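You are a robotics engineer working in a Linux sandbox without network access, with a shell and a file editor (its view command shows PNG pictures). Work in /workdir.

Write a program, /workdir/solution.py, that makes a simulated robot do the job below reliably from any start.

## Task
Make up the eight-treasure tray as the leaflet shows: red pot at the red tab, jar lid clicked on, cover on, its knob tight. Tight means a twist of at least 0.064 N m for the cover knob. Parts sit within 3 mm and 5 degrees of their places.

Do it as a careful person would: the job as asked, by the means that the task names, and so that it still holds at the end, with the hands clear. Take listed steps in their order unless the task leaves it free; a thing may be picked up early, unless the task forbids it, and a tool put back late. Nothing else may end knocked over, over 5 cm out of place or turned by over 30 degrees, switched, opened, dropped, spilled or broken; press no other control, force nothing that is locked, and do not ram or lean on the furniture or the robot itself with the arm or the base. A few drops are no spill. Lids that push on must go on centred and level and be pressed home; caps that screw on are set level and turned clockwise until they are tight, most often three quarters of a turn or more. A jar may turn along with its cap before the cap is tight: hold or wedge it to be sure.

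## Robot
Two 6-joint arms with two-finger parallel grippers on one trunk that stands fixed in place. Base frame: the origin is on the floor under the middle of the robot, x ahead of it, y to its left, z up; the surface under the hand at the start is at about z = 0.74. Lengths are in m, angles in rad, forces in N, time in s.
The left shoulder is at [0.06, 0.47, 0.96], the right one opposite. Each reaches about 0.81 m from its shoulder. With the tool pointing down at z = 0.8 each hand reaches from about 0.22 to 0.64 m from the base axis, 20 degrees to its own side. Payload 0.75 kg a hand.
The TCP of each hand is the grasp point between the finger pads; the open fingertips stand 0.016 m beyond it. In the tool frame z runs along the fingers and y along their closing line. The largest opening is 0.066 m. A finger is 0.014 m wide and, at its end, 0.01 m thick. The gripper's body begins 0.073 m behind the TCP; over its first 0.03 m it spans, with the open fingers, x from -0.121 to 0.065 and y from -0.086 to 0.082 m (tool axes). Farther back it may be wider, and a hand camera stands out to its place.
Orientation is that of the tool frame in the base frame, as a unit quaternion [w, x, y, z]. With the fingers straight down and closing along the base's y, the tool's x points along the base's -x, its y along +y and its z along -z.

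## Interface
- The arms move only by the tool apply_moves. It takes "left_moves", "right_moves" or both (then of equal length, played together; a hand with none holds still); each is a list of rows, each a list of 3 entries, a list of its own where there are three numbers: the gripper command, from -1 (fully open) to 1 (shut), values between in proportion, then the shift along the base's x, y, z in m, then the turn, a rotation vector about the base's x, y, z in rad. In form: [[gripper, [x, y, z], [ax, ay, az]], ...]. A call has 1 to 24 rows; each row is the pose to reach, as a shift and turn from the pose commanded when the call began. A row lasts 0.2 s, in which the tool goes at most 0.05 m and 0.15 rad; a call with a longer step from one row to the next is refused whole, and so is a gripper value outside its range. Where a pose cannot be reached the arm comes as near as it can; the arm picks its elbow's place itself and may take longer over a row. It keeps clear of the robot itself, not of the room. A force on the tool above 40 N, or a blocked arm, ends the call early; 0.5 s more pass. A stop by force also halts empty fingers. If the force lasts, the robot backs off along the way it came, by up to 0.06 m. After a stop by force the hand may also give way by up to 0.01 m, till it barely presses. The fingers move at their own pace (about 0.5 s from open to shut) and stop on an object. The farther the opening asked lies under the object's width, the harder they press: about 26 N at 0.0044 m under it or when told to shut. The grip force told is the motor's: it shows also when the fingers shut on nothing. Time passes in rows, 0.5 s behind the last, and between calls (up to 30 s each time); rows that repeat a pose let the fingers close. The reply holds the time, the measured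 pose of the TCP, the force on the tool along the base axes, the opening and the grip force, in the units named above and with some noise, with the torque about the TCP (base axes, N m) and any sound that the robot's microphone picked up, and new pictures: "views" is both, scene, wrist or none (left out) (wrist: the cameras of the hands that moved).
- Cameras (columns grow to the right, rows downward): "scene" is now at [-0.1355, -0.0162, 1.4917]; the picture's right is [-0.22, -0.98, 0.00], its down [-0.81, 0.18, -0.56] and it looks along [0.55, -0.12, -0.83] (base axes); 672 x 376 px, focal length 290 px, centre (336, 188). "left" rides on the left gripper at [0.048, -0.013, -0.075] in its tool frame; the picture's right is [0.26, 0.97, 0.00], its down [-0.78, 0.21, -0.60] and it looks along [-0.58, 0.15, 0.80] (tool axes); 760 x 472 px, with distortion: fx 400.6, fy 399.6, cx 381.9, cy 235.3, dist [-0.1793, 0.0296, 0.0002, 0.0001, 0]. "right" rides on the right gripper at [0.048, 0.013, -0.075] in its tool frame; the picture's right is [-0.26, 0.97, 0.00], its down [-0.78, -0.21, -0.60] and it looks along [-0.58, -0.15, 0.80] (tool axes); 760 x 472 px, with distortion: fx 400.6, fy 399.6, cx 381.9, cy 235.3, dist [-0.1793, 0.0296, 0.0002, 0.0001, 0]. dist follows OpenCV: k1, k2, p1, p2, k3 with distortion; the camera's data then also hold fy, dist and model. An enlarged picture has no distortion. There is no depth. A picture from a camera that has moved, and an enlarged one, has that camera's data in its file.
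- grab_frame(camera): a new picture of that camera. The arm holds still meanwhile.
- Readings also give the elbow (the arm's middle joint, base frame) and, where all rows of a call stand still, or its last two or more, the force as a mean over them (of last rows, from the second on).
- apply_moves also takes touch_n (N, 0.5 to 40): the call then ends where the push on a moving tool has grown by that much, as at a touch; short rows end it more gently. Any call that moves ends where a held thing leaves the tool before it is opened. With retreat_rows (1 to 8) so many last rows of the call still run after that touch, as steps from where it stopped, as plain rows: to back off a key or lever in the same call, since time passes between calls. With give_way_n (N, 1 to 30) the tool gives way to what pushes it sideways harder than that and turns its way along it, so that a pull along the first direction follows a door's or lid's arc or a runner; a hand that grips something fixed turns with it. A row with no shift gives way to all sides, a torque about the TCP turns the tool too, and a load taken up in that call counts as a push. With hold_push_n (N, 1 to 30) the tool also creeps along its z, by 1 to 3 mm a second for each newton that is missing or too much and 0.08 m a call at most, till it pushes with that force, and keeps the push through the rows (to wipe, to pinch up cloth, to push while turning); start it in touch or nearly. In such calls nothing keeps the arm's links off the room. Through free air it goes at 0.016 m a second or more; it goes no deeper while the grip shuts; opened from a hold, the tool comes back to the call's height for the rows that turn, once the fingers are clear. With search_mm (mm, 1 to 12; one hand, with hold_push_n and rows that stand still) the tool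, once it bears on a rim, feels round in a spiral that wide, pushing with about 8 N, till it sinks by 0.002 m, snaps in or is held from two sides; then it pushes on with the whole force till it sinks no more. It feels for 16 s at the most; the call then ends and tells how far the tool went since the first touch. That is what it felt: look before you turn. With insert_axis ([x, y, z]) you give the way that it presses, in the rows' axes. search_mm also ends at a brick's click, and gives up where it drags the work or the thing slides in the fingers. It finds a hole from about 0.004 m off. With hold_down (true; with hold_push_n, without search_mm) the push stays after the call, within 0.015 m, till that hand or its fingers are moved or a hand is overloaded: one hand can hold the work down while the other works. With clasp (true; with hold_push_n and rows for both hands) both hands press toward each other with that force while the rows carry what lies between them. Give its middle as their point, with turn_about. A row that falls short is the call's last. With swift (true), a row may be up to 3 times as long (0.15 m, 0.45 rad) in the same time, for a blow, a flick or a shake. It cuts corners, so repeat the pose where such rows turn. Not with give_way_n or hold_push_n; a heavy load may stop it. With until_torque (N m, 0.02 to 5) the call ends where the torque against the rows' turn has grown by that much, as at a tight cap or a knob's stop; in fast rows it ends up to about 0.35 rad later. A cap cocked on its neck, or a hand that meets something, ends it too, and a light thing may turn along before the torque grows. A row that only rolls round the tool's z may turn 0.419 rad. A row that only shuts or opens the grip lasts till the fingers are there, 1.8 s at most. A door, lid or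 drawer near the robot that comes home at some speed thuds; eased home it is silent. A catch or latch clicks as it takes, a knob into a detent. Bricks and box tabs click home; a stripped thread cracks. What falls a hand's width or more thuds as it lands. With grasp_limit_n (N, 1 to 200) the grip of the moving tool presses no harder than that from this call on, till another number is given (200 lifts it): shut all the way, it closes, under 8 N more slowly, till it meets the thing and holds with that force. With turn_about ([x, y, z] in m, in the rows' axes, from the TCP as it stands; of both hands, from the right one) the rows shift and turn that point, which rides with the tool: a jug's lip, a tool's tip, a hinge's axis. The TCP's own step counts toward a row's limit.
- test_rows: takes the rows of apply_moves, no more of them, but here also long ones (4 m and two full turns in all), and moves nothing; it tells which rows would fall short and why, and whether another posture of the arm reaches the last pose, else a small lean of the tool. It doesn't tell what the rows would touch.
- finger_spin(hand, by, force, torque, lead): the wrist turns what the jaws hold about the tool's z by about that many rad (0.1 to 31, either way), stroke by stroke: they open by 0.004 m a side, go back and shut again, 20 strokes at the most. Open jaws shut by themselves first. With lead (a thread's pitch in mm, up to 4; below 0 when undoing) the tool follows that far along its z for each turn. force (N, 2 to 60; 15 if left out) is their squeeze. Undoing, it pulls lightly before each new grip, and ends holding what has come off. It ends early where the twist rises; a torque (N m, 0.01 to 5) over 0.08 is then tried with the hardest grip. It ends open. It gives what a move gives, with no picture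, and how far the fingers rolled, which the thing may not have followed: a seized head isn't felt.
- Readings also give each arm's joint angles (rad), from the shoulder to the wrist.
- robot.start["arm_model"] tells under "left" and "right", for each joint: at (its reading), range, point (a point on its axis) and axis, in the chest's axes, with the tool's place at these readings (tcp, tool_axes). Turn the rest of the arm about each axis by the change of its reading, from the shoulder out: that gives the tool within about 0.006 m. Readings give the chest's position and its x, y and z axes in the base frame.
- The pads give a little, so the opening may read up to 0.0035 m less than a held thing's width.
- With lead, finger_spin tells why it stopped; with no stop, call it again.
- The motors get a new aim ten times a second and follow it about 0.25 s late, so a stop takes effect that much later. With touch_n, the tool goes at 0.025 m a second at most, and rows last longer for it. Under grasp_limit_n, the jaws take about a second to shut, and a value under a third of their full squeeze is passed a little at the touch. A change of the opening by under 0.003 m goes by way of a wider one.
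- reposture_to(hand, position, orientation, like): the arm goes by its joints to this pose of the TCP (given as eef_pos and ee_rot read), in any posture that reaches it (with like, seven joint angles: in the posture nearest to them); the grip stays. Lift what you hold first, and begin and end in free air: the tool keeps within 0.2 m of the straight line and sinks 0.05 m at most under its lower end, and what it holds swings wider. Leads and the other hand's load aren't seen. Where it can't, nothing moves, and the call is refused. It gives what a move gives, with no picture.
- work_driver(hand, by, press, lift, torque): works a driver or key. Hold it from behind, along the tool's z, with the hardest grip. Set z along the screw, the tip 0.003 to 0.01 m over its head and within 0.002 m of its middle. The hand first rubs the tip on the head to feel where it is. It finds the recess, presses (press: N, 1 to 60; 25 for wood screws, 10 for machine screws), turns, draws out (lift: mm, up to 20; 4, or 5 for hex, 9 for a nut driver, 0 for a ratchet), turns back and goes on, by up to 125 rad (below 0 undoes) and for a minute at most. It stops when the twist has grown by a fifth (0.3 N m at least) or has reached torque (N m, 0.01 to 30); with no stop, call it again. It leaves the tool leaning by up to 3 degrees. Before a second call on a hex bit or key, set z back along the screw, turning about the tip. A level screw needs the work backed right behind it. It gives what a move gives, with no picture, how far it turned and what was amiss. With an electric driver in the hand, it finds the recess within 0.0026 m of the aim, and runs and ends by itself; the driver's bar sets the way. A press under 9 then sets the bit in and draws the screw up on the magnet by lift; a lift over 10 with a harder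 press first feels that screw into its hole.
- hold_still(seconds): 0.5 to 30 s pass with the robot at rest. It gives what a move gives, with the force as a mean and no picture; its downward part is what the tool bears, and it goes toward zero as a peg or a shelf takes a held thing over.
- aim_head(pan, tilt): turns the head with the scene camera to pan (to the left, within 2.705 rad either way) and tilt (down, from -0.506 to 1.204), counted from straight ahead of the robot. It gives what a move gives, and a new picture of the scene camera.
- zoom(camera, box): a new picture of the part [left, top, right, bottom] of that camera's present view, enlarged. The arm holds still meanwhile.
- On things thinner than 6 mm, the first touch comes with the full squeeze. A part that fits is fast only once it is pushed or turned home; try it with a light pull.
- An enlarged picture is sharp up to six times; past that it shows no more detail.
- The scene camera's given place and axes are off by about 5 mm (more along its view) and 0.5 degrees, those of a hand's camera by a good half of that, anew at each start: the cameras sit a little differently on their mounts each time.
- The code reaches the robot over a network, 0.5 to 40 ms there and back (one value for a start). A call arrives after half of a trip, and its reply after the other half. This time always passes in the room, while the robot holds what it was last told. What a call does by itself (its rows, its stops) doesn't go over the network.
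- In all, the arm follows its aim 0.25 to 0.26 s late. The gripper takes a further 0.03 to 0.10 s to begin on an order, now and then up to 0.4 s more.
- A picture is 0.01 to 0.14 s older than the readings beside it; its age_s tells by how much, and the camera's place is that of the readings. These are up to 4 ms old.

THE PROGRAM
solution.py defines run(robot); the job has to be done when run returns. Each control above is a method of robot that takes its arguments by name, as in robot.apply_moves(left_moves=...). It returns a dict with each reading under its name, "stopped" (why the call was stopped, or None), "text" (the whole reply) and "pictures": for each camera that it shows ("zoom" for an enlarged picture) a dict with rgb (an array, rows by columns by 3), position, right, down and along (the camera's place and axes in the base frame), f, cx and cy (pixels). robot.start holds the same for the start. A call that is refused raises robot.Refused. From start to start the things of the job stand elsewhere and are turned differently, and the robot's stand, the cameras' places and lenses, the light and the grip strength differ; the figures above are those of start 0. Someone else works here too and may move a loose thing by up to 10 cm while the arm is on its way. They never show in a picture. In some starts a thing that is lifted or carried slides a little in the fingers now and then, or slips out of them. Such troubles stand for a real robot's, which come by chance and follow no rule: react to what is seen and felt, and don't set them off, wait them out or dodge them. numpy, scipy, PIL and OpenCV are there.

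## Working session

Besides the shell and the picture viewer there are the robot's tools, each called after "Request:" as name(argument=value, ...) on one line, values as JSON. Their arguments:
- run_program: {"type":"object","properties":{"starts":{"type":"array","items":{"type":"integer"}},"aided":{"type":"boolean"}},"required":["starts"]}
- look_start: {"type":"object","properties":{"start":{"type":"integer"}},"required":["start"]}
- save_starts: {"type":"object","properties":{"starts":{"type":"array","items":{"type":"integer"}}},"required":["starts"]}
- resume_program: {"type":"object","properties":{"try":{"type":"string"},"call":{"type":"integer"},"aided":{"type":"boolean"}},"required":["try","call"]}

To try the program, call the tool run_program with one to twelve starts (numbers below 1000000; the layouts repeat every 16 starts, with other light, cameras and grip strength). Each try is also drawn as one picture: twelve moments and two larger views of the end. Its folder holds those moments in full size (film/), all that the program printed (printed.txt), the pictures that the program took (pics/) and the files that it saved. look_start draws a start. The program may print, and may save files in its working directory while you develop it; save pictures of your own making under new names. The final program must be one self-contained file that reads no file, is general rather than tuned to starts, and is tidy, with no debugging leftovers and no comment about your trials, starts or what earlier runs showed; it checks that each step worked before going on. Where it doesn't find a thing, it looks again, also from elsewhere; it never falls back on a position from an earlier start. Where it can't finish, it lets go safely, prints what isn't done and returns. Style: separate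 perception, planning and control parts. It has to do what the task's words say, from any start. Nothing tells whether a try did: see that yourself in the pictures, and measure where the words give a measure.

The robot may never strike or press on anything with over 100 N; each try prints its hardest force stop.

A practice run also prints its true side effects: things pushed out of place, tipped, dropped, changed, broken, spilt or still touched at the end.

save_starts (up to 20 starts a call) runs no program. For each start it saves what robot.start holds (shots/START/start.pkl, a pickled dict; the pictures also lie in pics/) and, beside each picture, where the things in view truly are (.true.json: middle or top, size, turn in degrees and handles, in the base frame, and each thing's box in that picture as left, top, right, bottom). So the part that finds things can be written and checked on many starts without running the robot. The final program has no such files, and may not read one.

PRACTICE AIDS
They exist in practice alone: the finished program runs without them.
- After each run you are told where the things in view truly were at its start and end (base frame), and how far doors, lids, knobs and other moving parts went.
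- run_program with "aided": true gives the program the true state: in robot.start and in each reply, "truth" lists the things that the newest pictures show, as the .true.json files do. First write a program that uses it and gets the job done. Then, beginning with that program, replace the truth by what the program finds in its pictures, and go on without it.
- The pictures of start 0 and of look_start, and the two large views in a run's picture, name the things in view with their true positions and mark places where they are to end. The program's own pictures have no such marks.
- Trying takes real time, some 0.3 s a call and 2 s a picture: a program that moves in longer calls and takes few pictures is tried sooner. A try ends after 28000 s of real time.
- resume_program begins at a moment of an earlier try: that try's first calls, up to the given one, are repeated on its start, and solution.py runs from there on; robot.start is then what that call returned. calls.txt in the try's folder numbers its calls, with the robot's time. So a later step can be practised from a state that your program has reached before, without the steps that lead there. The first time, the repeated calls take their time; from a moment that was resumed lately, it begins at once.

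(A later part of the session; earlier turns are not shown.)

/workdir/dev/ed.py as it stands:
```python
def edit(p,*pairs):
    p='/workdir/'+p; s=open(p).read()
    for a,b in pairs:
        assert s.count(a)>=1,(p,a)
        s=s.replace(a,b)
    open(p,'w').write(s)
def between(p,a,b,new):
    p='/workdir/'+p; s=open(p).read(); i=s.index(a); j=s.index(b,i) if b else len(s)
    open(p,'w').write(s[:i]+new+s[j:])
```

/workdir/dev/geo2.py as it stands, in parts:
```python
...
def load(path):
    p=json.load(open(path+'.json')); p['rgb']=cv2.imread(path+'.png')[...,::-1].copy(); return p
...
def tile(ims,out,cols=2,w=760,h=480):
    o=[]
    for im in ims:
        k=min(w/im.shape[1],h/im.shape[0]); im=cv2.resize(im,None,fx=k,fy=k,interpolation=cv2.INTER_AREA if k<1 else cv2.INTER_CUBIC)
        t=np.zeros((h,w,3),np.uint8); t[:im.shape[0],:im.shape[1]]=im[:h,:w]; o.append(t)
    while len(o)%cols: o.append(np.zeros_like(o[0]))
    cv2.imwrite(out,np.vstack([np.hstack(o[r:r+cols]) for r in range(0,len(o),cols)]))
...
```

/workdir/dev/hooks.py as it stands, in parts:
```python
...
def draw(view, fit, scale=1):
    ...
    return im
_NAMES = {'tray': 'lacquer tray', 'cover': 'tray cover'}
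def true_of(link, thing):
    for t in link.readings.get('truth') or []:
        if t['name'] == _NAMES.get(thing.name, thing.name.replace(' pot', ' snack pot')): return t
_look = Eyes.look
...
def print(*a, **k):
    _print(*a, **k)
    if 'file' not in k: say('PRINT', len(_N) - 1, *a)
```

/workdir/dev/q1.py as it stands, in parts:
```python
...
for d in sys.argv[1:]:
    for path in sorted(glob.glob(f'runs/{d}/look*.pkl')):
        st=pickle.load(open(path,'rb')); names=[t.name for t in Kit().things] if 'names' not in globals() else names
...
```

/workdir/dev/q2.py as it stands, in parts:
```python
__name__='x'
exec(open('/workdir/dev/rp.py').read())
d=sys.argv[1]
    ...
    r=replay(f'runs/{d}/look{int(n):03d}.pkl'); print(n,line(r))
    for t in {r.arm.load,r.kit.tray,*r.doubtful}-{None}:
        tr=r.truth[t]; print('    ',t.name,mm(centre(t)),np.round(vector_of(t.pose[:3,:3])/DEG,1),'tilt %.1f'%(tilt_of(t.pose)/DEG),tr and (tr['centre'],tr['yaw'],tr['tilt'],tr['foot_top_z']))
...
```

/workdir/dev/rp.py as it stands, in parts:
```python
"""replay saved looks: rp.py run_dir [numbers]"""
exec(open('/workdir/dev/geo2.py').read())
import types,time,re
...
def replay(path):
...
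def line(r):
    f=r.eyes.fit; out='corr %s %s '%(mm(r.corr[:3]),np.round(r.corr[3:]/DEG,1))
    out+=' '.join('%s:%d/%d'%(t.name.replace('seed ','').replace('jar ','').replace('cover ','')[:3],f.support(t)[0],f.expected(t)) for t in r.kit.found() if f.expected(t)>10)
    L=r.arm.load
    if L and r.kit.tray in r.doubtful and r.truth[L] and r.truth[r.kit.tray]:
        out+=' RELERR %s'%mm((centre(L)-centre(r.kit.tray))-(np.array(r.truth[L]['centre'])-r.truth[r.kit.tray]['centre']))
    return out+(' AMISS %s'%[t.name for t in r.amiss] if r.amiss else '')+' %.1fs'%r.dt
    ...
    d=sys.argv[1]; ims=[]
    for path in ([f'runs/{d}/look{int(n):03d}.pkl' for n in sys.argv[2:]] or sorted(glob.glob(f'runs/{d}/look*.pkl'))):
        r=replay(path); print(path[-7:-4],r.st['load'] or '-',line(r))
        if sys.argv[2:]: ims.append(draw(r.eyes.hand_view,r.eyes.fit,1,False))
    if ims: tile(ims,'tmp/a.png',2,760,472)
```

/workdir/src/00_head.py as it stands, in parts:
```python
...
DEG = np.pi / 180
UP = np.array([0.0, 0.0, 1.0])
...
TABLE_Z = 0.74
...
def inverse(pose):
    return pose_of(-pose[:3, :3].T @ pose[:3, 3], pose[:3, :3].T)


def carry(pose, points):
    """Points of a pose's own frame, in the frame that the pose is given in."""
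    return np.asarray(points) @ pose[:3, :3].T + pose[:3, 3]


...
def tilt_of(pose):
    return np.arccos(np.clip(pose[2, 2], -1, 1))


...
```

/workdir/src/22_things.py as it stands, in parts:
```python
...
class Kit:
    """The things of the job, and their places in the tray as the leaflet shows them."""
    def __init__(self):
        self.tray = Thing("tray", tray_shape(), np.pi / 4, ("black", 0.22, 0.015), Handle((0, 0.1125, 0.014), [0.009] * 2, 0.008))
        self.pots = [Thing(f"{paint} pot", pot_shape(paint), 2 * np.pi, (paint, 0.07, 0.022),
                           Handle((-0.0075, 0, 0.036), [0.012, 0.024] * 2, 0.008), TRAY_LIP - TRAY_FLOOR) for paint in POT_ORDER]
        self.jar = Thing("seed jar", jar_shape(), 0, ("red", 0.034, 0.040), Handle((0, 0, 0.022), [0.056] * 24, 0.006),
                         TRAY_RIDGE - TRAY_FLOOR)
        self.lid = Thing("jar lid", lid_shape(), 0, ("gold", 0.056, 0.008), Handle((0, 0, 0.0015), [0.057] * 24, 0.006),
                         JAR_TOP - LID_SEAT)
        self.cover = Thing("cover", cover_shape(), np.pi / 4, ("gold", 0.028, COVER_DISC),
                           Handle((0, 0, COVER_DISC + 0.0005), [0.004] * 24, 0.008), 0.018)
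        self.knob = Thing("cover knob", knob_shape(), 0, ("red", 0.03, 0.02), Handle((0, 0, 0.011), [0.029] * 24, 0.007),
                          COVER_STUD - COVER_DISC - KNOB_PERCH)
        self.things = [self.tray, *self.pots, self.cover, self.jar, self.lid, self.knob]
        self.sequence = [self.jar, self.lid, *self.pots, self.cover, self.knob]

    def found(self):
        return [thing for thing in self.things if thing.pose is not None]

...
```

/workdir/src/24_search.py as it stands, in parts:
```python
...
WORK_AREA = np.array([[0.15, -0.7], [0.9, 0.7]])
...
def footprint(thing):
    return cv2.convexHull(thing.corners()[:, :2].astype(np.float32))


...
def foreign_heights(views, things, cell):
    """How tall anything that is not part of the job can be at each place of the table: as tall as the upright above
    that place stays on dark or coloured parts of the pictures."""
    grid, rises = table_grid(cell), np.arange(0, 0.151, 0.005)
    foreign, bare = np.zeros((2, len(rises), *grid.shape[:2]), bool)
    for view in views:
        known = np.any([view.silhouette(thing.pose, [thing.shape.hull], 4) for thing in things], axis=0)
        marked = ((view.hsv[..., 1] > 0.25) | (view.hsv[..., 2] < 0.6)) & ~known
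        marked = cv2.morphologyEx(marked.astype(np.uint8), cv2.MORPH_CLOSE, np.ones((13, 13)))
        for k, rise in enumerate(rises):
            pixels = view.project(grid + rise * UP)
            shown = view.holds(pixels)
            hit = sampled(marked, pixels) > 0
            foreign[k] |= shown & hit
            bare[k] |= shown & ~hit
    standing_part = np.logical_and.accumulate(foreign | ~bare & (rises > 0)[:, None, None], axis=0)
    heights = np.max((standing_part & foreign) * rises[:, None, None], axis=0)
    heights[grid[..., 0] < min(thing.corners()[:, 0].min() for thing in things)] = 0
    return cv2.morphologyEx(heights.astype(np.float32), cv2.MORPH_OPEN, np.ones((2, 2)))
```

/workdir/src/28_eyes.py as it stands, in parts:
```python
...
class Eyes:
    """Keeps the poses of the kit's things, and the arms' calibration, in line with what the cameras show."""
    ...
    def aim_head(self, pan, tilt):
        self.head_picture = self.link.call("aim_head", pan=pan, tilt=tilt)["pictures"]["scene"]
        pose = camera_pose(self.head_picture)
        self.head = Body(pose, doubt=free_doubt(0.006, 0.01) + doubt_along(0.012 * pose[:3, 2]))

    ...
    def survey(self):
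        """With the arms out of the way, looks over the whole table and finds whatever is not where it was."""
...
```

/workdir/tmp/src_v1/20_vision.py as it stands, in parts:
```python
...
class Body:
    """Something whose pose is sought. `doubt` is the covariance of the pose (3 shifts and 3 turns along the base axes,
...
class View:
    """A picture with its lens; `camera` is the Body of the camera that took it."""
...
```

```bash
cd /workdir && export OMP_NUM_THREADS=1 OPENBLAS_NUM_THREADS=1; cat > dev/q3.py <<'E'
"""for each look with a load over the tray: lean, width, relative error"""
exec(open('/workdir/dev/geo2.py').read())
import re
_NAMES = {'tray': 'lacquer tray', 'cover': 'tray cover'}
kit=Kit(); names=[t.name for t in kit.things]
def centre(name,P):
    if name=='tray': return P[:3,3]+0.008*P[:3,0]+0.0155*UP
    return carry(P,[0,0,{'seed jar':.0235,'jar lid':.006,'cover':.027,'cover knob':.013}.get(name,.0255)])
rows=[]
for d in sys.argv[1:]:
    for path in sorted(glob.glob(f'{d}/look*.pkl')):
        st=pickle.load(open(path,'rb'))
        if not st['load'] or 'tray' not in st['doubtful'] or st['load']=='tray': continue
        T={t['name']:t for t in st['truth'] or []}
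        a=T.get(_NAMES.get(st['load'],st['load'].replace(' pot',' snack pot'))); b=T.get('lacquer tray')
        if not a or not b: continue
        L=st['after'][names.index(st['load'])]; Y=st['after'][0]
        e=(centre(st['load'],L)-centre('tray',Y))-(np.array(a['centre'])-b['centre'])
        tool=st['camera']@inverse(st['mount'])
        lean=np.arcsin(np.clip(tool[2,0],-1,1))/-DEG
        rows.append((path,st['load'],lean,st['gap']*1e3,e*1e3,a['tilt'],tilt_of(L)/DEG,(L[2,3]-TABLE_Z)*1e3))
pickle.dump(rows,open('tmp/rel.pkl','wb'))
for r in rows:
    if np.abs(r[4][:2]).max()>2.0 or abs(r[2])>27: print(r[0][5:-4],r[1],'lean %.0f gap %.0f'%r[2:4],r[4].round(1),'tilt',r[5],'%.1f z %.0f'%r[6:8])
print(len(rows))
E
python3 dev/q3.py runs/020_* runs/014_*
```

```text
020_start101/look047 purple pot lean 19 gap 25 [-0.9  3.8 -4.7] tilt 0 0.7 z 46
020_start101/look048 purple pot lean 21 gap 25 [-2.9  1.2 -0.8] tilt 1 0.7 z 39
020_start101/look058 yellow pot lean 45 gap 11 [-1.7 -0.6 -0.4] tilt 0 0.3 z 50
020_start101/look059 yellow pot lean 45 gap 11 [-2.  -1.1 -0.2] tilt 0 0.7 z 40
020_start101/look069 blue pot lean 30 gap 25 [ 0.1 -1.3 -0.9] tilt 0 0.9 z 49
020_start101/look070 blue pot lean 30 gap 25 [ 0.3 -1.8 -1.5] tilt 1 0.3 z 37
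020_start102/look010 seed jar lean 30 gap 55 [ 0.1  0.5 -0.9] tilt 0 0.4 z 37
020_start102/look011 seed jar lean 30 gap 55 [-0.3  1.1 -1.2] tilt 0 0.3 z 27
020_start102/look016 jar lid lean 30 gap 56 [-0.9 -0.9 -1.3] tilt 0 0.4 z 71
020_start102/look017 jar lid lean 29 gap 56 [ 0.1 -0.7 -1.5] tilt 1 0.2 z 56
020_start102/look035 orange pot lean 36 gap 25 [-0.6 -0.8  0.1] tilt 1 1.6 z 48
020_start102/look036 orange pot lean 35 gap 25 [-1.4 -1.2 -0.4] tilt 1 0.9 z 37
020_start102/look041 purple pot lean 30 gap 11 [-0.2  0.5 -1.4] tilt 0 0.5 z 47
020_start102/look042 purple pot lean 30 gap 11 [-0.1  1.  -0.7] tilt 0 0.5 z 32
020_start102/look052 yellow pot lean 34 gap 11 [-0.2 -0.2 -0.8] tilt 1 0.7 z 51
020_start102/look053 yellow pot lean 34 gap 11 [ 0.3 -0.5 -0.8] tilt 1 0.3 z 37
020_start102/look064 pink pot lean 41 gap 11 [-1.   0.4 -0.2] tilt 1 0.4 z 53
020_start102/look065 pink pot lean 41 gap 11 [-0.3  0.2 -0.2] tilt 1 0.4 z 36
020_start102/look082 cover knob lean 30 gap 28 [-1.3 -0.5 -0.9] tilt 0 0.1 z 96
020_start102/look083 cover knob lean 30 gap 28 [-1.5 -0.9 -1.2] tilt 0 0.3 z 81
020_start103/look013 seed jar lean 40 gap 55 [ 1.   0.8 -1.7] tilt 0 0.3 z 39
020_start103/look014 seed jar lean 40 gap 55 [ 1.5  0.9 -1.9] tilt 0 0.1 z 26
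020_start103/look019 jar lid lean 45 gap 55 [ 0.2 -0.9 -2. ] tilt 3 2.9 z 72
020_start103/look020 jar lid lean 42 gap 56 [ 0.6 -0.3 -1.6] tilt 0 0.5 z 60
020_start103/look038 orange pot lean 50 gap 25 [-2.2 -1.9  0.6] tilt 0 0.8 z 50
020_start103/look039 orange pot lean 50 gap 25 [-2.2 -1.9 -0.3] tilt 0 0.5 z 35
020_start103/look044 purple pot lean 40 gap 11 [-0.6 -0.4 -1. ] tilt 0 0.5 z 46
020_start103/look045 purple pot lean 40 gap 11 [-0.2  0.4 -0.4] tilt 0 0.1 z 37
020_start103/look046 purple pot lean 40 gap 11 [0.2 0.6 0. ] tilt 1 1.7 z 27
020_start103/look056 yellow pot lean 45 gap 11 [-3.   0.2  1. ] tilt 0 0.4 z 52
020_start103/look057 yellow pot lean 45 gap 11 [-2.5 -0.8  1.1] tilt 0 0.5 z 39
020_start104/look066 yellow pot lean 45 gap 11 [-1.2  0.5 -0.6] tilt 1 0.4 z 47
020_start104/look067 yellow pot lean 44 gap 11 [-0.5  0.7 -0.2] tilt 1 0.7 z 35
020_start104/look072 blue pot lean 36 gap 11 [-0.8 -0.  -0.2] tilt 0 0.4 z 49
020_start104/look073 blue pot lean 36 gap 11 [-0.2 -0.3 -0.6] tilt 0 0.4 z 36
020_start104/look090 green pot lean -10 gap 25 [-2.   1.4 -1.4] tilt 5 0.1 z 37
020_start104/look095 cover lean 30 gap 5 [-0.6 -0.9 -1.2] tilt 0 0.1 z 59
020_start104/look096 cover lean 30 gap 5 [-0.6  0.3 -1.5] tilt 0 0.4 z 46
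020_start106/look006 seed jar lean 40 gap 55 [ 2.1  1.2 -1.2] tilt 1 0.8 z 39
020_start106/look007 seed jar lean 40 gap 55 [ 2.7  1.  -1.6] tilt 1 0.4 z 23
020_start106/look012 jar lid lean 40 gap 55 [-0.3  0.3 -2.6] tilt 1 0.9 z 68
020_start106/look013 jar lid lean 40 gap 55 [-0.2  0.6 -2.2] tilt 1 0.3 z 58
020_start106/look031 orange pot lean 36 gap 25 [-1.1 -1.5  0.5] tilt 1 2.0 z 51
020_start106/look032 orange pot lean 34 gap 25 [-0.6 -0.7  0. ] tilt 1 0.4 z 36
020_start106/look037 purple pot lean 29 gap 11 [ 0.1 -1.1 -0.3] tilt 1 0.7 z 46
020_start106/look038 purple pot lean 30 gap 11 [-0.1 -0.5 -0.7] tilt 0 0.1 z 36
020_start106/look049 yellow pot lean 30 gap 11 [ 0.5 -1.3 -1. ] tilt 1 1.3 z 47
020_start106/look050 yellow pot lean 29 gap 11 [ 0.6 -1.4 -1.1] tilt 0 0.2 z 37
020_start106/look061 pink pot lean 30 gap 11 [-0.  -0.5 -0.1] tilt 0 0.2 z 52
020_start106/look062 pink pot lean 30 gap 11 [ 0.7 -0.4 -0.6] tilt 0 0.4 z 37
020_start108/look058 yellow pot lean 36 gap 25 [-2.6 -2.6  0.3] tilt 1 1.3 z 53
020_start108/look059 yellow pot lean 35 gap 25 [-3.1 -2.9  1.1] tilt 0 0.9 z 38
020_start108/look064 blue pot lean 29 gap 11 [-0.5 -0.7  0.5] tilt 0 1.1 z 44
020_start108/look065 blue pot lean 30 gap 11 [-0.6 -0.4  0.9] tilt 1 0.5 z 35
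020_start108/look070 pink pot lean 35 gap 11 [-0.8 -0.1 -0.6] tilt 1 0.2 z 47
020_start108/look071 pink pot lean 35 gap 11 [-0.7 -0.2 -1. ] tilt 1 0.4 z 34
020_start108/look082 cover lean 30 gap 5 [-0.1  0.6 -1.2] tilt 0 0.4 z 59
020_start108/look083 cover lean 30 gap 5 [-0.1  0.6 -1.9] tilt 0 0.1 z 46
020_start109/look062 yellow pot lean 35 gap 11 [-1.5  0.4 -0.8] tilt 1 0.2 z 52
020_start109/look063 yellow pot lean 35 gap 11 [-0.9  0.5 -0.4] tilt 0 0.4 z 37
020_start109/look068 blue pot lean 35 gap 11 [-0.8 -0.   0.1] tilt 1 0.5 z 50
020_start109/look069 blue pot lean 35 gap 11 [ 0.2 -0.7 -0.5] tilt 0 0.2 z 36
020_start109/look074 pink pot lean 34 gap 11 [-1.  -0.6 -0.3] tilt 1 0.4 z 51
020_start109/look075 pink pot lean 35 gap 11 [-1.  -0.6 -0.3] tilt 1 0.1 z 38
020_start109/look086 cover lean 30 gap 5 [-0.6 -0.3 -1.1] tilt 1 0.6 z 58
020_start109/look087 cover lean 30 gap 5 [-1.  -0.1 -1.6] tilt 0 0.2 z 46
020_start110/look036 orange pot lean 9 gap 25 [ 2.9  0.8 -1.1] tilt 1 0.7 z 50
020_start110/look072 cover lean 49 gap 5 [ 0.1  0.5 -1.7] tilt 1 0.8 z 52
020_start110/look073 cover lean 50 gap 5 [-0.2  0.  -1.3] tilt 0 0.3 z 46
020_start111/look057 yellow pot lean 29 gap 11 [ 0.1  0.7 -0.2] tilt 1 0.7 z 47
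020_start111/look058 yellow pot lean 30 gap 11 [-1.  -0.1  0.1] tilt 0 0.1 z 36
020_start111/look063 blue pot lean 35 gap 11 [-0.9 -0.6 -0.4] tilt 1 0.7 z 49
020_start111/look064 blue pot lean 35 gap 11 [-1.  -0.5  0. ] tilt 0 0.4 z 35
020_start111/look069 pink pot lean 34 gap 11 [-0.7 -0.7 -1. ] tilt 1 0.9 z 49
020_start111/look070 pink pot lean 34 gap 11 [-0.8 -0.3 -0.2] tilt 1 0.6 z 33
020_start97/look052 purple pot lean 15 gap 25 [-2.1  0.9 -0.2] tilt 0 0.3 z 36
020_start97/look057 yellow pot lean 41 gap 26 [-1.5 -0.6  0.6] tilt 3 1.9 z 52
020_start97/look058 yellow pot lean 43 gap 26 [-3.3 -2.5  0.2] tilt 1 0.3 z 36
020_start97/look059 yellow pot lean 43 gap 25 [ 0.1 -2.1  0.6] tilt 5 4.4 z 36
020_start97/look060 yellow pot lean 39 gap 25 [ 0.8 -0.8  1.1] tilt 1 0.3 z 35
020_start98/look014 jar lid lean -21 gap 55 [-2.1 -0.1 -1.1] tilt 0 0.4 z 60
020_start98/look054 yellow pot lean 45 gap 11 [-1.4 -0.8 -0.1] tilt 0 0.5 z 49
020_start98/look055 yellow pot lean 44 gap 11 [-2.1 -0.7  0.4] tilt 1 0.4 z 36
020_start98/look065 blue pot lean 30 gap 25 [-0.3 -0.4 -0.6] tilt 0 0.7 z 51
020_start98/look066 blue pot lean 30 gap 25 [-0.7 -0.5 -0.3] tilt 0 0.3 z 36
020_start99/look059 purple pot lean 15 gap 25 [-2.9  0.3  0.7] tilt 0 0.1 z 38
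020_start99/look069 yellow pot lean 40 gap 11 [-1.6 -0.3 -0.5] tilt 0 0.5 z 50
020_start99/look070 yellow pot lean 40 gap 11 [-1.4 -0.  -0.9] tilt 0 0.6 z 35
014_start0/look041 orange pot lean -0 gap 25 [ 2.5  0.5 -1.4] tilt 0 0.2 z 35
014_start0/look062 yellow pot lean 35 gap 11 [-0.5  0.5 -0.1] tilt 1 0.3 z 49
014_start0/look063 yellow pot lean 35 gap 11 [ 0.1  0.5 -0.5] tilt 1 0.5 z 33
014_start0/look068 blue pot lean 30 gap 11 [-0.3  0.5 -0.5] tilt 1 0.7 z 50
014_start0/look069 blue pot lean 30 gap 11 [ 0.4  0.2 -1. ] tilt 0 0.2 z 37
014_start0/look074 pink pot lean 34 gap 11 [-0.6 -0.1 -0.1] tilt 1 1.0 z 47
014_start0/look075 pink pot lean 35 gap 11 [-1.4 -0.3 -0.3] tilt 1 0.5 z 35
014_start0/look086 cover lean 35 gap 5 [-0.4 -0.1 -1.2] tilt 0 0.1 z 56
014_start0/look087 cover lean 35 gap 5 [-0.2  0.1 -1.3] tilt 1 0.4 z 46
014_start11/look072 cover lean 50 gap 5 [-0.6 -0.6 -1.2] tilt 1 0.5 z 53
014_start11/look073 cover lean 50 gap 5 [ 0.2 -0.  -2. ] tilt 1 0.9 z 44
014_start4/look051 teal pot lean 30 gap 11 [-1.2 -0.1  0.1] tilt 0 0.2 z 50
014_start4/look052 teal pot lean 31 gap 11 [-1.2 -0.3 -0. ] tilt 1 0.6 z 39
014_start4/look062 orange pot lean 51 gap 25 [-2.3 -3.5  0.7] tilt 1 1.1 z 51
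014_start4/look063 orange pot lean 51 gap 25 [-2.2 -0.8 -0.1] tilt 0 0.7 z 35
014_start4/look073 purple pot lean 45 gap 11 [ 0.3 -1.6 -1.5] tilt 1 0.3 z 46
014_start4/look074 purple pot lean 44 gap 11 [ 2.  -0.8 -1.8] tilt 1 0.3 z 34
014_start4/look084 yellow pot lean 45 gap 11 [-0.6 -2.   0.1] tilt 0 0.5 z 52
014_start4/look085 yellow pot lean 45 gap 11 [-1.9 -1.5  0.6] tilt 0 0.5 z 37
014_start9/look010 seed jar lean 40 gap 55 [ 0.4  1.  -0.6] tilt 1 0.6 z 40
014_start9/look011 seed jar lean 40 gap 55 [ 1.2  1.3 -1.7] tilt 0 0.5 z 26
014_start9/look016 jar lid lean 46 gap 55 [ 0.8 -0.9 -2.6] tilt 1 1.1 z 72
014_start9/look017 jar lid lean 46 gap 55 [-0.1  0.4 -3. ] tilt 0 0.4 z 61
014_start9/look036 orange pot lean 44 gap 25 [-1.1 -0.1 -0.2] tilt 1 1.0 z 49
014_start9/look037 orange pot lean 45 gap 25 [-1.5 -0.5 -0.6] tilt 0 0.6 z 35
014_start9/look042 purple pot lean 40 gap 11 [ 0.7 -0.4 -1. ] tilt 1 0.3 z 47
014_start9/look043 purple pot lean 39 gap 11 [ 0.3 -0.3 -0. ] tilt 1 0.3 z 35
014_start9/look053 yellow pot lean 40 gap 11 [ 0.4 -0.5 -0.5] tilt 0 0.2 z 52
014_start9/look054 yellow pot lean 39 gap 11 [ 0.3 -1.3 -0.8] tilt 1 0.6 z 34
014_start9/look088 cover knob lean 41 gap 28 [-0.9 -0.7 -0.7] tilt 1 1.1 z 102
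014_start9/look089 cover knob lean 39 gap 28 [-1.6 -1.4 -1.3] tilt 1 0.7 z 81
341
```

```bash
cd /workdir && export OMP_NUM_THREADS=1 OPENBLAS_NUM_THREADS=1; cat > dev/q4.py <<'E'
__name__='x'
exec(open('/workdir/dev/rp.py').read())
ims=[]
box_=[int(v) for v in sys.argv[1].split(',')]
for a in sys.argv[2:]:
    d,n=a.split(':'); r=replay(f'runs/{d}/look{int(n):03d}.pkl'); print(a,line(r))
    im=draw(r.eyes.hand_view,r.eyes.fit,3,False); x0,y0,x1,y1=box_
    ims.append(im[3*y0:3*y1,3*x0:3*x1])
cv2.imwrite('tmp/a.png',np.vstack(ims))
E
python3 dev/q4.py 100,0,640,240 020_start97:56 020_start108:59
```

```text
020_start97:56 corr [ 0.2 -0.2  0.4] [-0.  -0.1 -0. ] yel:84/119 kno:80/81 0.2s
020_start108:59 corr [-0.  -0.   0.1] [ 0.1  0.1 -0.1] tra:32/32 yel:98/115 gre:32/36 cov:218/269 RELERR [-3.1 -2.9  1.1] 0.3s
```

View /workdir/tmp/a.png

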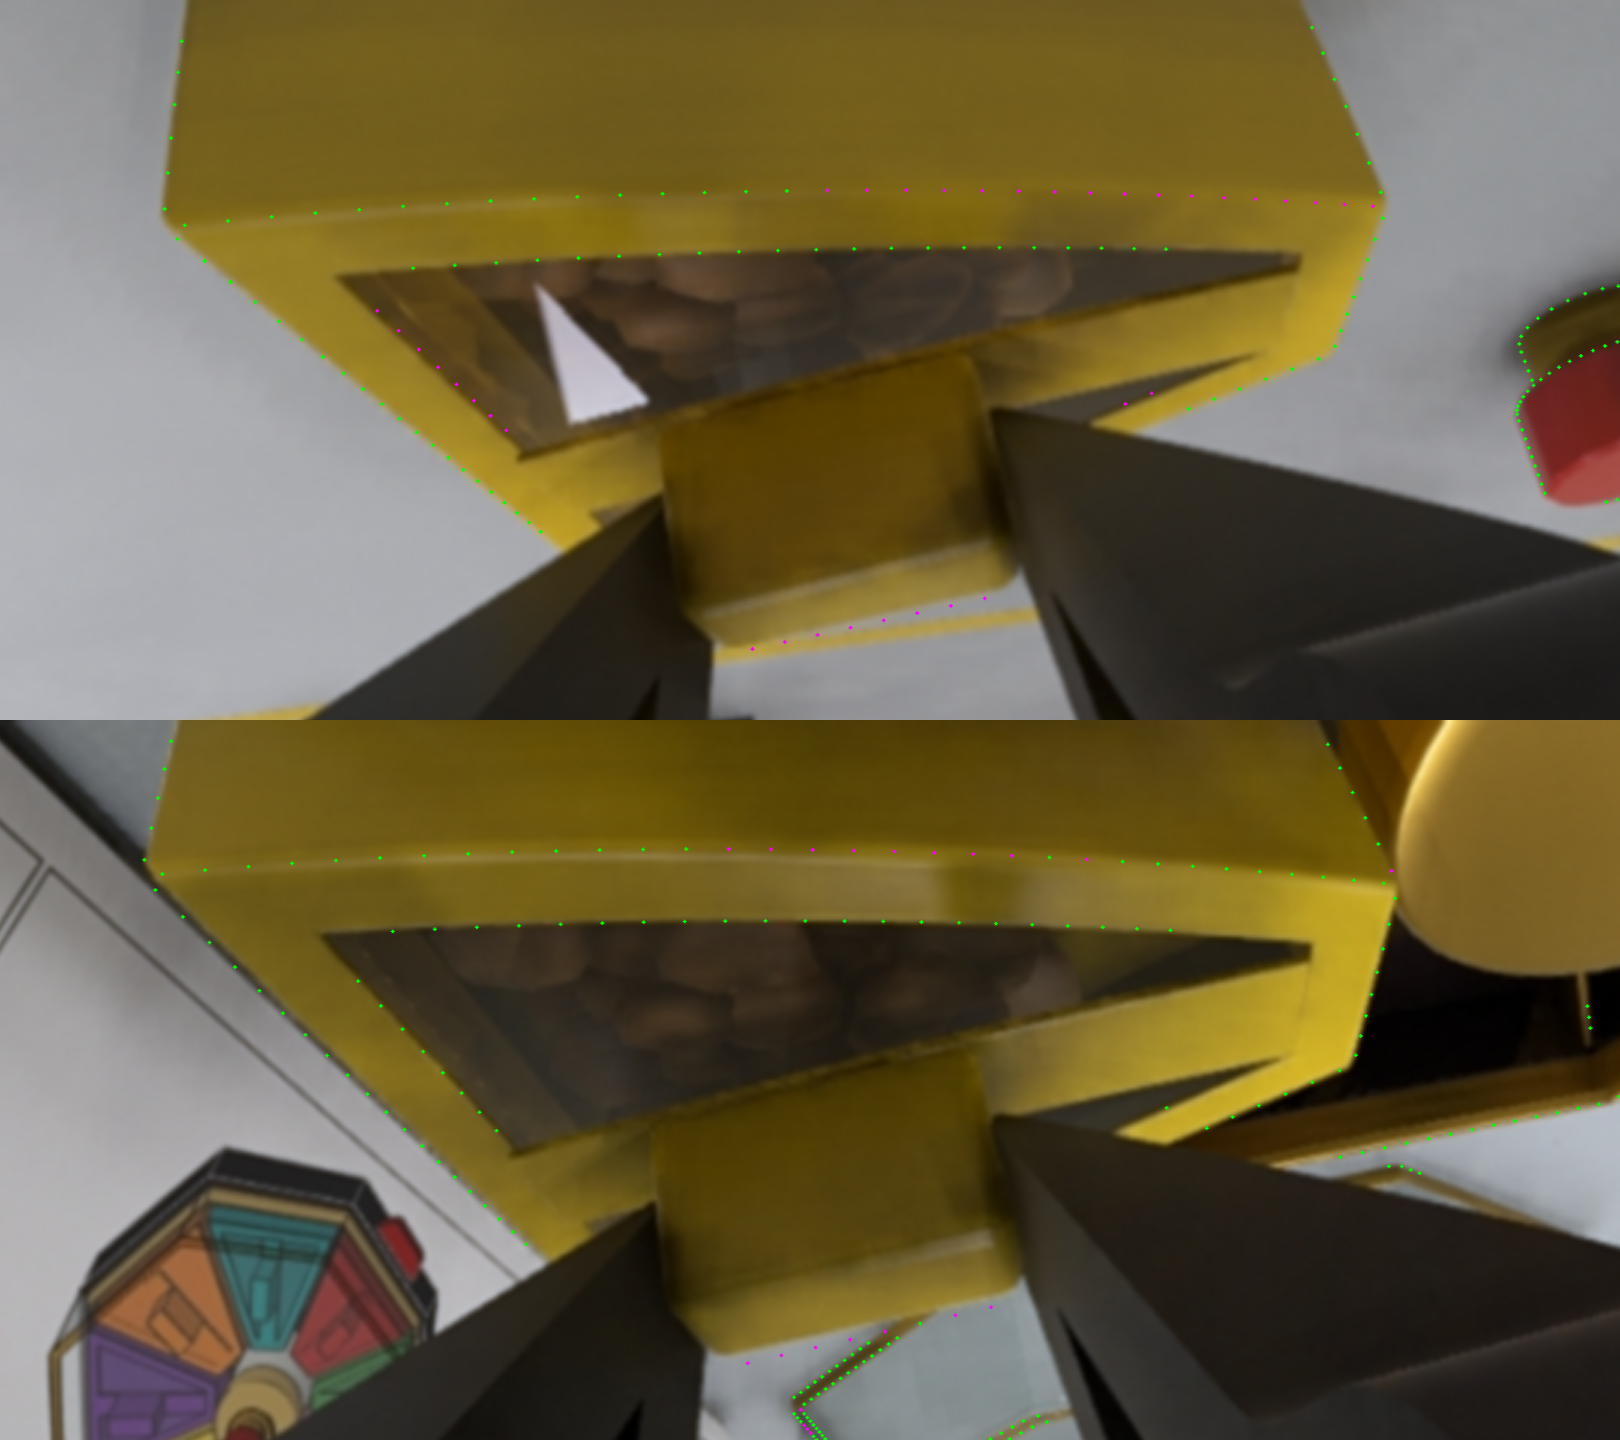

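```bash
cd /workdir && export OMP_NUM_THREADS=1 OPENBLAS_NUM_THREADS=1; ls runs/020_start97 | grep -v look | head -30; ls runs/020_start97/pics | head; cat > tmp/v.py <<'E'
exec(open('/workdir/dev/geo2.py').read())
st=pickle.load(open('runs/020_start97/state241.pkl','rb'))
d='runs/008_start1/pics'
ims=[cv2.imread(d+'/%03d_zoom.png'%i) for i in (6,7)]
kit=Kit()
for t,(p,pl) in zip(kit.things,st['things']): t.pose,t.placed=p,pl
H=st['foreign']; im=cv2.applyColorMap((H/0.15*255).astype(np.uint8),cv2.COLORMAP_JET)
b=np.unpackbits(st['bench'])[:375*700].reshape(375,700)
im=cv2.resize(im,(700,375),interpolation=cv2.INTER_NEAREST); im[b>0]=im[b>0]*0.6+60
for t in kit.found(): cv2.polylines(im,[((footprint(t)[:,0]-WORK_AREA[0])/0.002)[:,::-1].astype(np.int32)],True,(255,255,255))
cv2.circle(im,tuple(((np.array([0.645,-0.216])-WORK_AREA[0])/0.002)[::-1].astype(int)),5,(0,0,255),-1)
ims.append(im[::-1,::-1].copy()); ims.append(cv2.imread('runs/008_start1/pics/003_scene.png'))
tile(ims,'tmp/a.png',2,760,430)
E
python3 tmp/v.py
```

```text
dev.txt
moves.pkl
pics
printed.txt
solution.py
state119.pkl
state14.pkl
state144.pkl
state164.pkl
state189.pkl
state214.pkl
state241.pkl
state30.pkl
state306.pkl
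state311.pkl
state315.pkl
state318.pkl
state323.pkl
state326.pkl
state331.pkl
state334.pkl
state338.pkl
state58.pkl
state91.pkl
000_left.json
000_left.png
000_right.json
000_right.png
000_scene.json
000_scene.png
004_left.json
004_left.png
005_right.json
005_right.png
```

View /workdir/tmp/a.png

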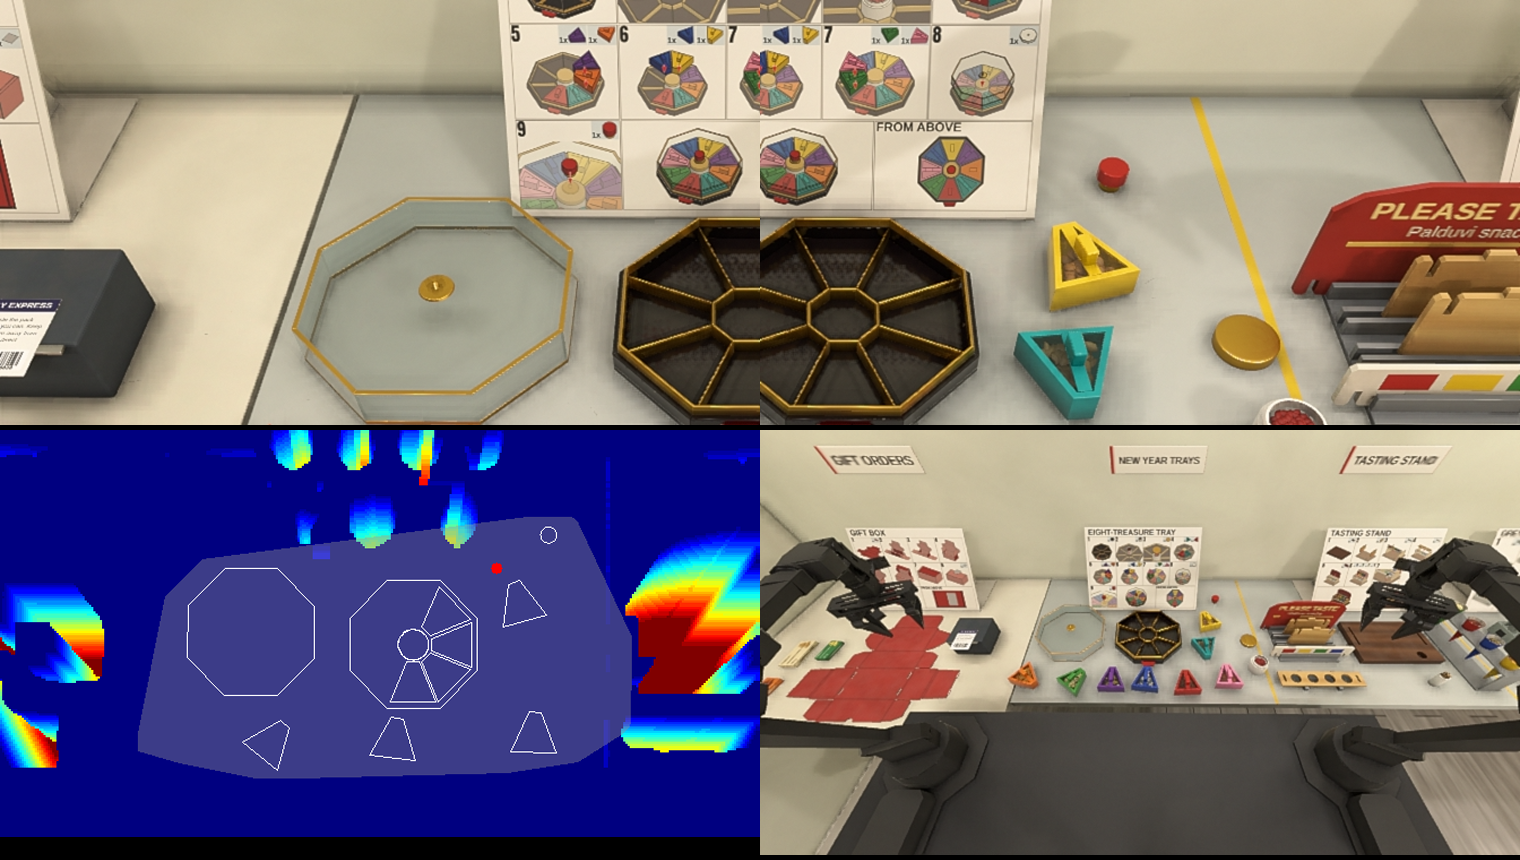

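```bash
cd /workdir && export OMP_NUM_THREADS=1 OPENBLAS_NUM_THREADS=1; cat > dev/s3.py <<'E'
"""offline survey from the saved head pictures of a run folder"""
exec(open('/workdir/dev/geo2.py').read())
import types,time,os
def head_pictures(d):
    scenes=sorted(glob.glob(d+'/pics/*_scene.json')); zooms=sorted(glob.glob(d+'/pics/*_zoom.json'))[:4]
    first=[s for s in scenes if s<zooms[0]][-1]
    return load(first[:-5]),[load(z[:-5]) for z in zooms]
def surveyed(d):
    p0,Z=head_pictures(d); it=iter(Z)
    link=types.SimpleNamespace(call=lambda c,**k:{'pictures':{'scene':p0} if c=='aim_head' else {'zoom':next(it)}})
    kit=Kit(); eyes=Eyes(link,kit); eyes.aim_head(0,0.9); eyes.survey()
    return kit,eyes,[View(z,eyes.head) for z in Z]
def folder(s): return glob.glob(f'runs/00[89]_start{s}')[0]
if __name__=='__main__':
    for s in sys.argv[1:]:
        t0=time.time(); kit,eyes,V=surveyed(folder(s))
        pickle.dump(([t.pose for t in kit.things],eyes.foreign,eyes.head.pose),open(f'tmp/survey{s}.pkl','wb')); print(s,len(kit.found()),'%.1f'%(time.time()-t0))
E
(python3 dev/s3.py 0 1 2 3 4 5 6 7 > tmp/o1 2>&1 &  python3 dev/s3.py 8 9 10 11 12 13 14 15 > tmp/o2 2>&1; wait); cat tmp/o1 tmp/o2
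cat > tmp/v.py <<'E'
import cv2,glob,numpy as np
ims=[cv2.imread(glob.glob(f'runs/00[89]_start{s}/pics/003_scene.png')[0])[70:270,130:540] for s in range(16)]
cv2.imwrite('tmp/a.png',np.vstack([np.hstack(ims[k:k+4]) for k in range(0,16,4)]))
E
python3 tmp/v.py
```

```text
0 13 11.3
1 13 8.2
2 13 8.5
3 13 7.8
4 13 9.6
5 13 7.9
6 13 7.2
7 13 8.1
8 13 9.7
9 13 12.0
10 13 7.8
11 13 8.0
12 13 9.4
13 13 9.5
14 13 7.5
15 13 10.1
```

View /workdir/tmp/a.png

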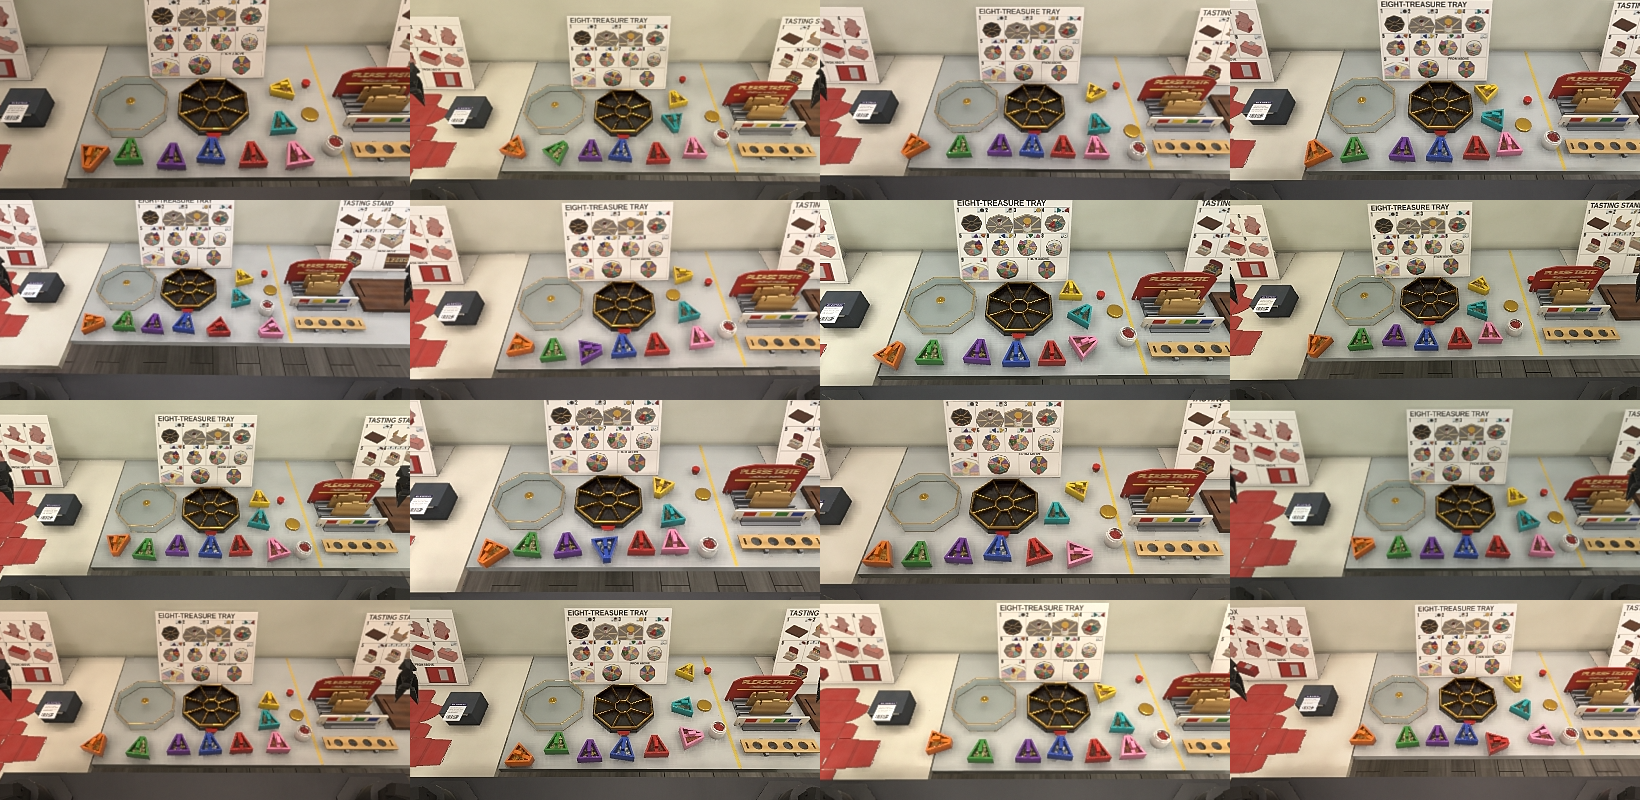

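```bash
cd /workdir && export OMP_NUM_THREADS=1 OPENBLAS_NUM_THREADS=1; python3 - <<'E'
exec(open('dev/ed.py').read())
edit('src/24_search.py',("""        marked = ((view.hsv[..., 1] > 0.25) | (view.hsv[..., 2] < 0.6)) & ~known
        marked = cv2.morphologyEx(marked.astype(np.uint8), cv2.MORPH_CLOSE, np.ones((13, 13)))
""","""        crisp = cv2.morphologyEx(view.image, cv2.MORPH_GRADIENT, np.ones((3, 3))).max(axis=2) > 0.07
        marked = ((view.hsv[..., 1] > 0.25) | (view.hsv[..., 2] < 0.6) | crisp) & ~known
        marked = cv2.morphologyEx(marked.astype(np.uint8), cv2.MORPH_CLOSE, np.ones((35, 35))) * ~known
"""),("stays on dark or coloured parts","stays on dark, coloured or patterned parts"))
E
cat > dev/s4.py <<'E'
__name__='x'
exec(open('/workdir/dev/s3.py').read())
ims=[]
for s in map(int,sys.argv[1:]):
    P,H0,head=pickle.load(open(f'tmp/survey{s}.pkl','rb')); kit=Kit()
    for t,p in zip(kit.things,P): t.pose=p
    p0,Z=head_pictures(folder(s)); V=[View(z,Body(head)) for z in Z]
    H=foreign_heights(V,kit.found(),0.004)
    im=cv2.applyColorMap((H/0.15*255).astype(np.uint8),cv2.COLORMAP_JET)
    for t in kit.found(): cv2.polylines(im,[((footprint(t)[:,0]-WORK_AREA[0])/0.004)[:,::-1].astype(np.int32)],True,(255,255,255))
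    ims.append(im[::-1,::-1].copy())
tile(ims,'tmp/a.png',4,420,226)
E
python3 dev/s4.py $(seq 0 15)
```

```text
(no output)
```

View /workdir/tmp/a.png

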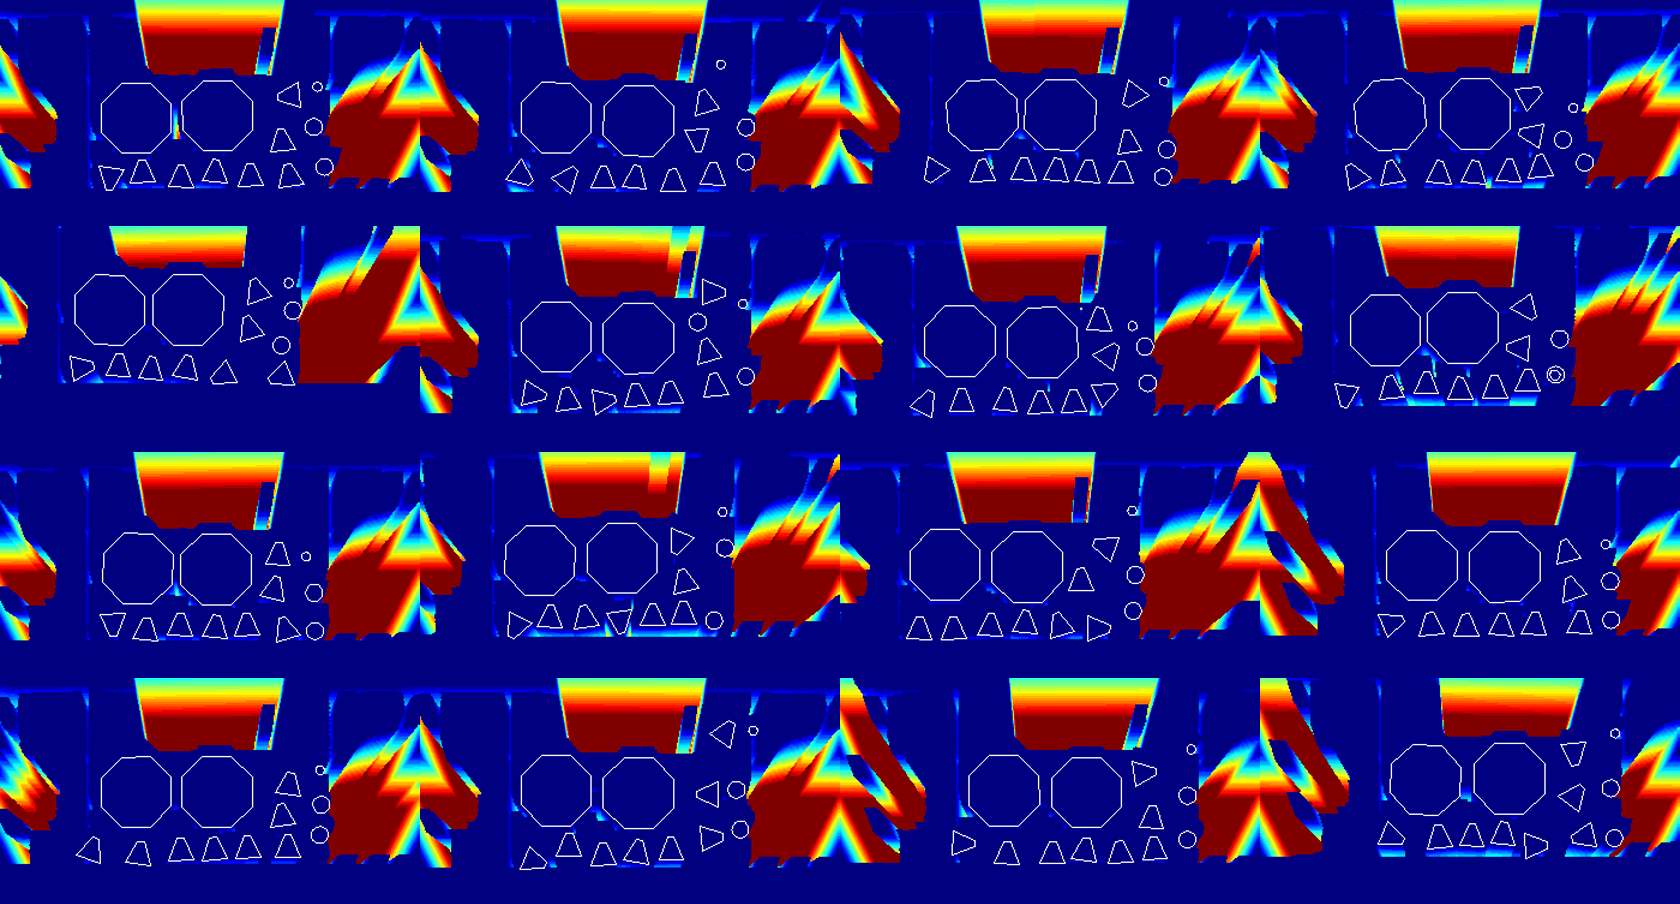

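```bash
cd /workdir && export OMP_NUM_THREADS=1 OPENBLAS_NUM_THREADS=1; python3 - <<'E'
import cv2
im=cv2.imread('runs/008_start1/pics/003_scene.png')[75:175,275:405]
cv2.imwrite('tmp/a.png',cv2.resize(im,None,fx=8,fy=8,interpolation=cv2.INTER_CUBIC))
E
```

```text
(no output)
```

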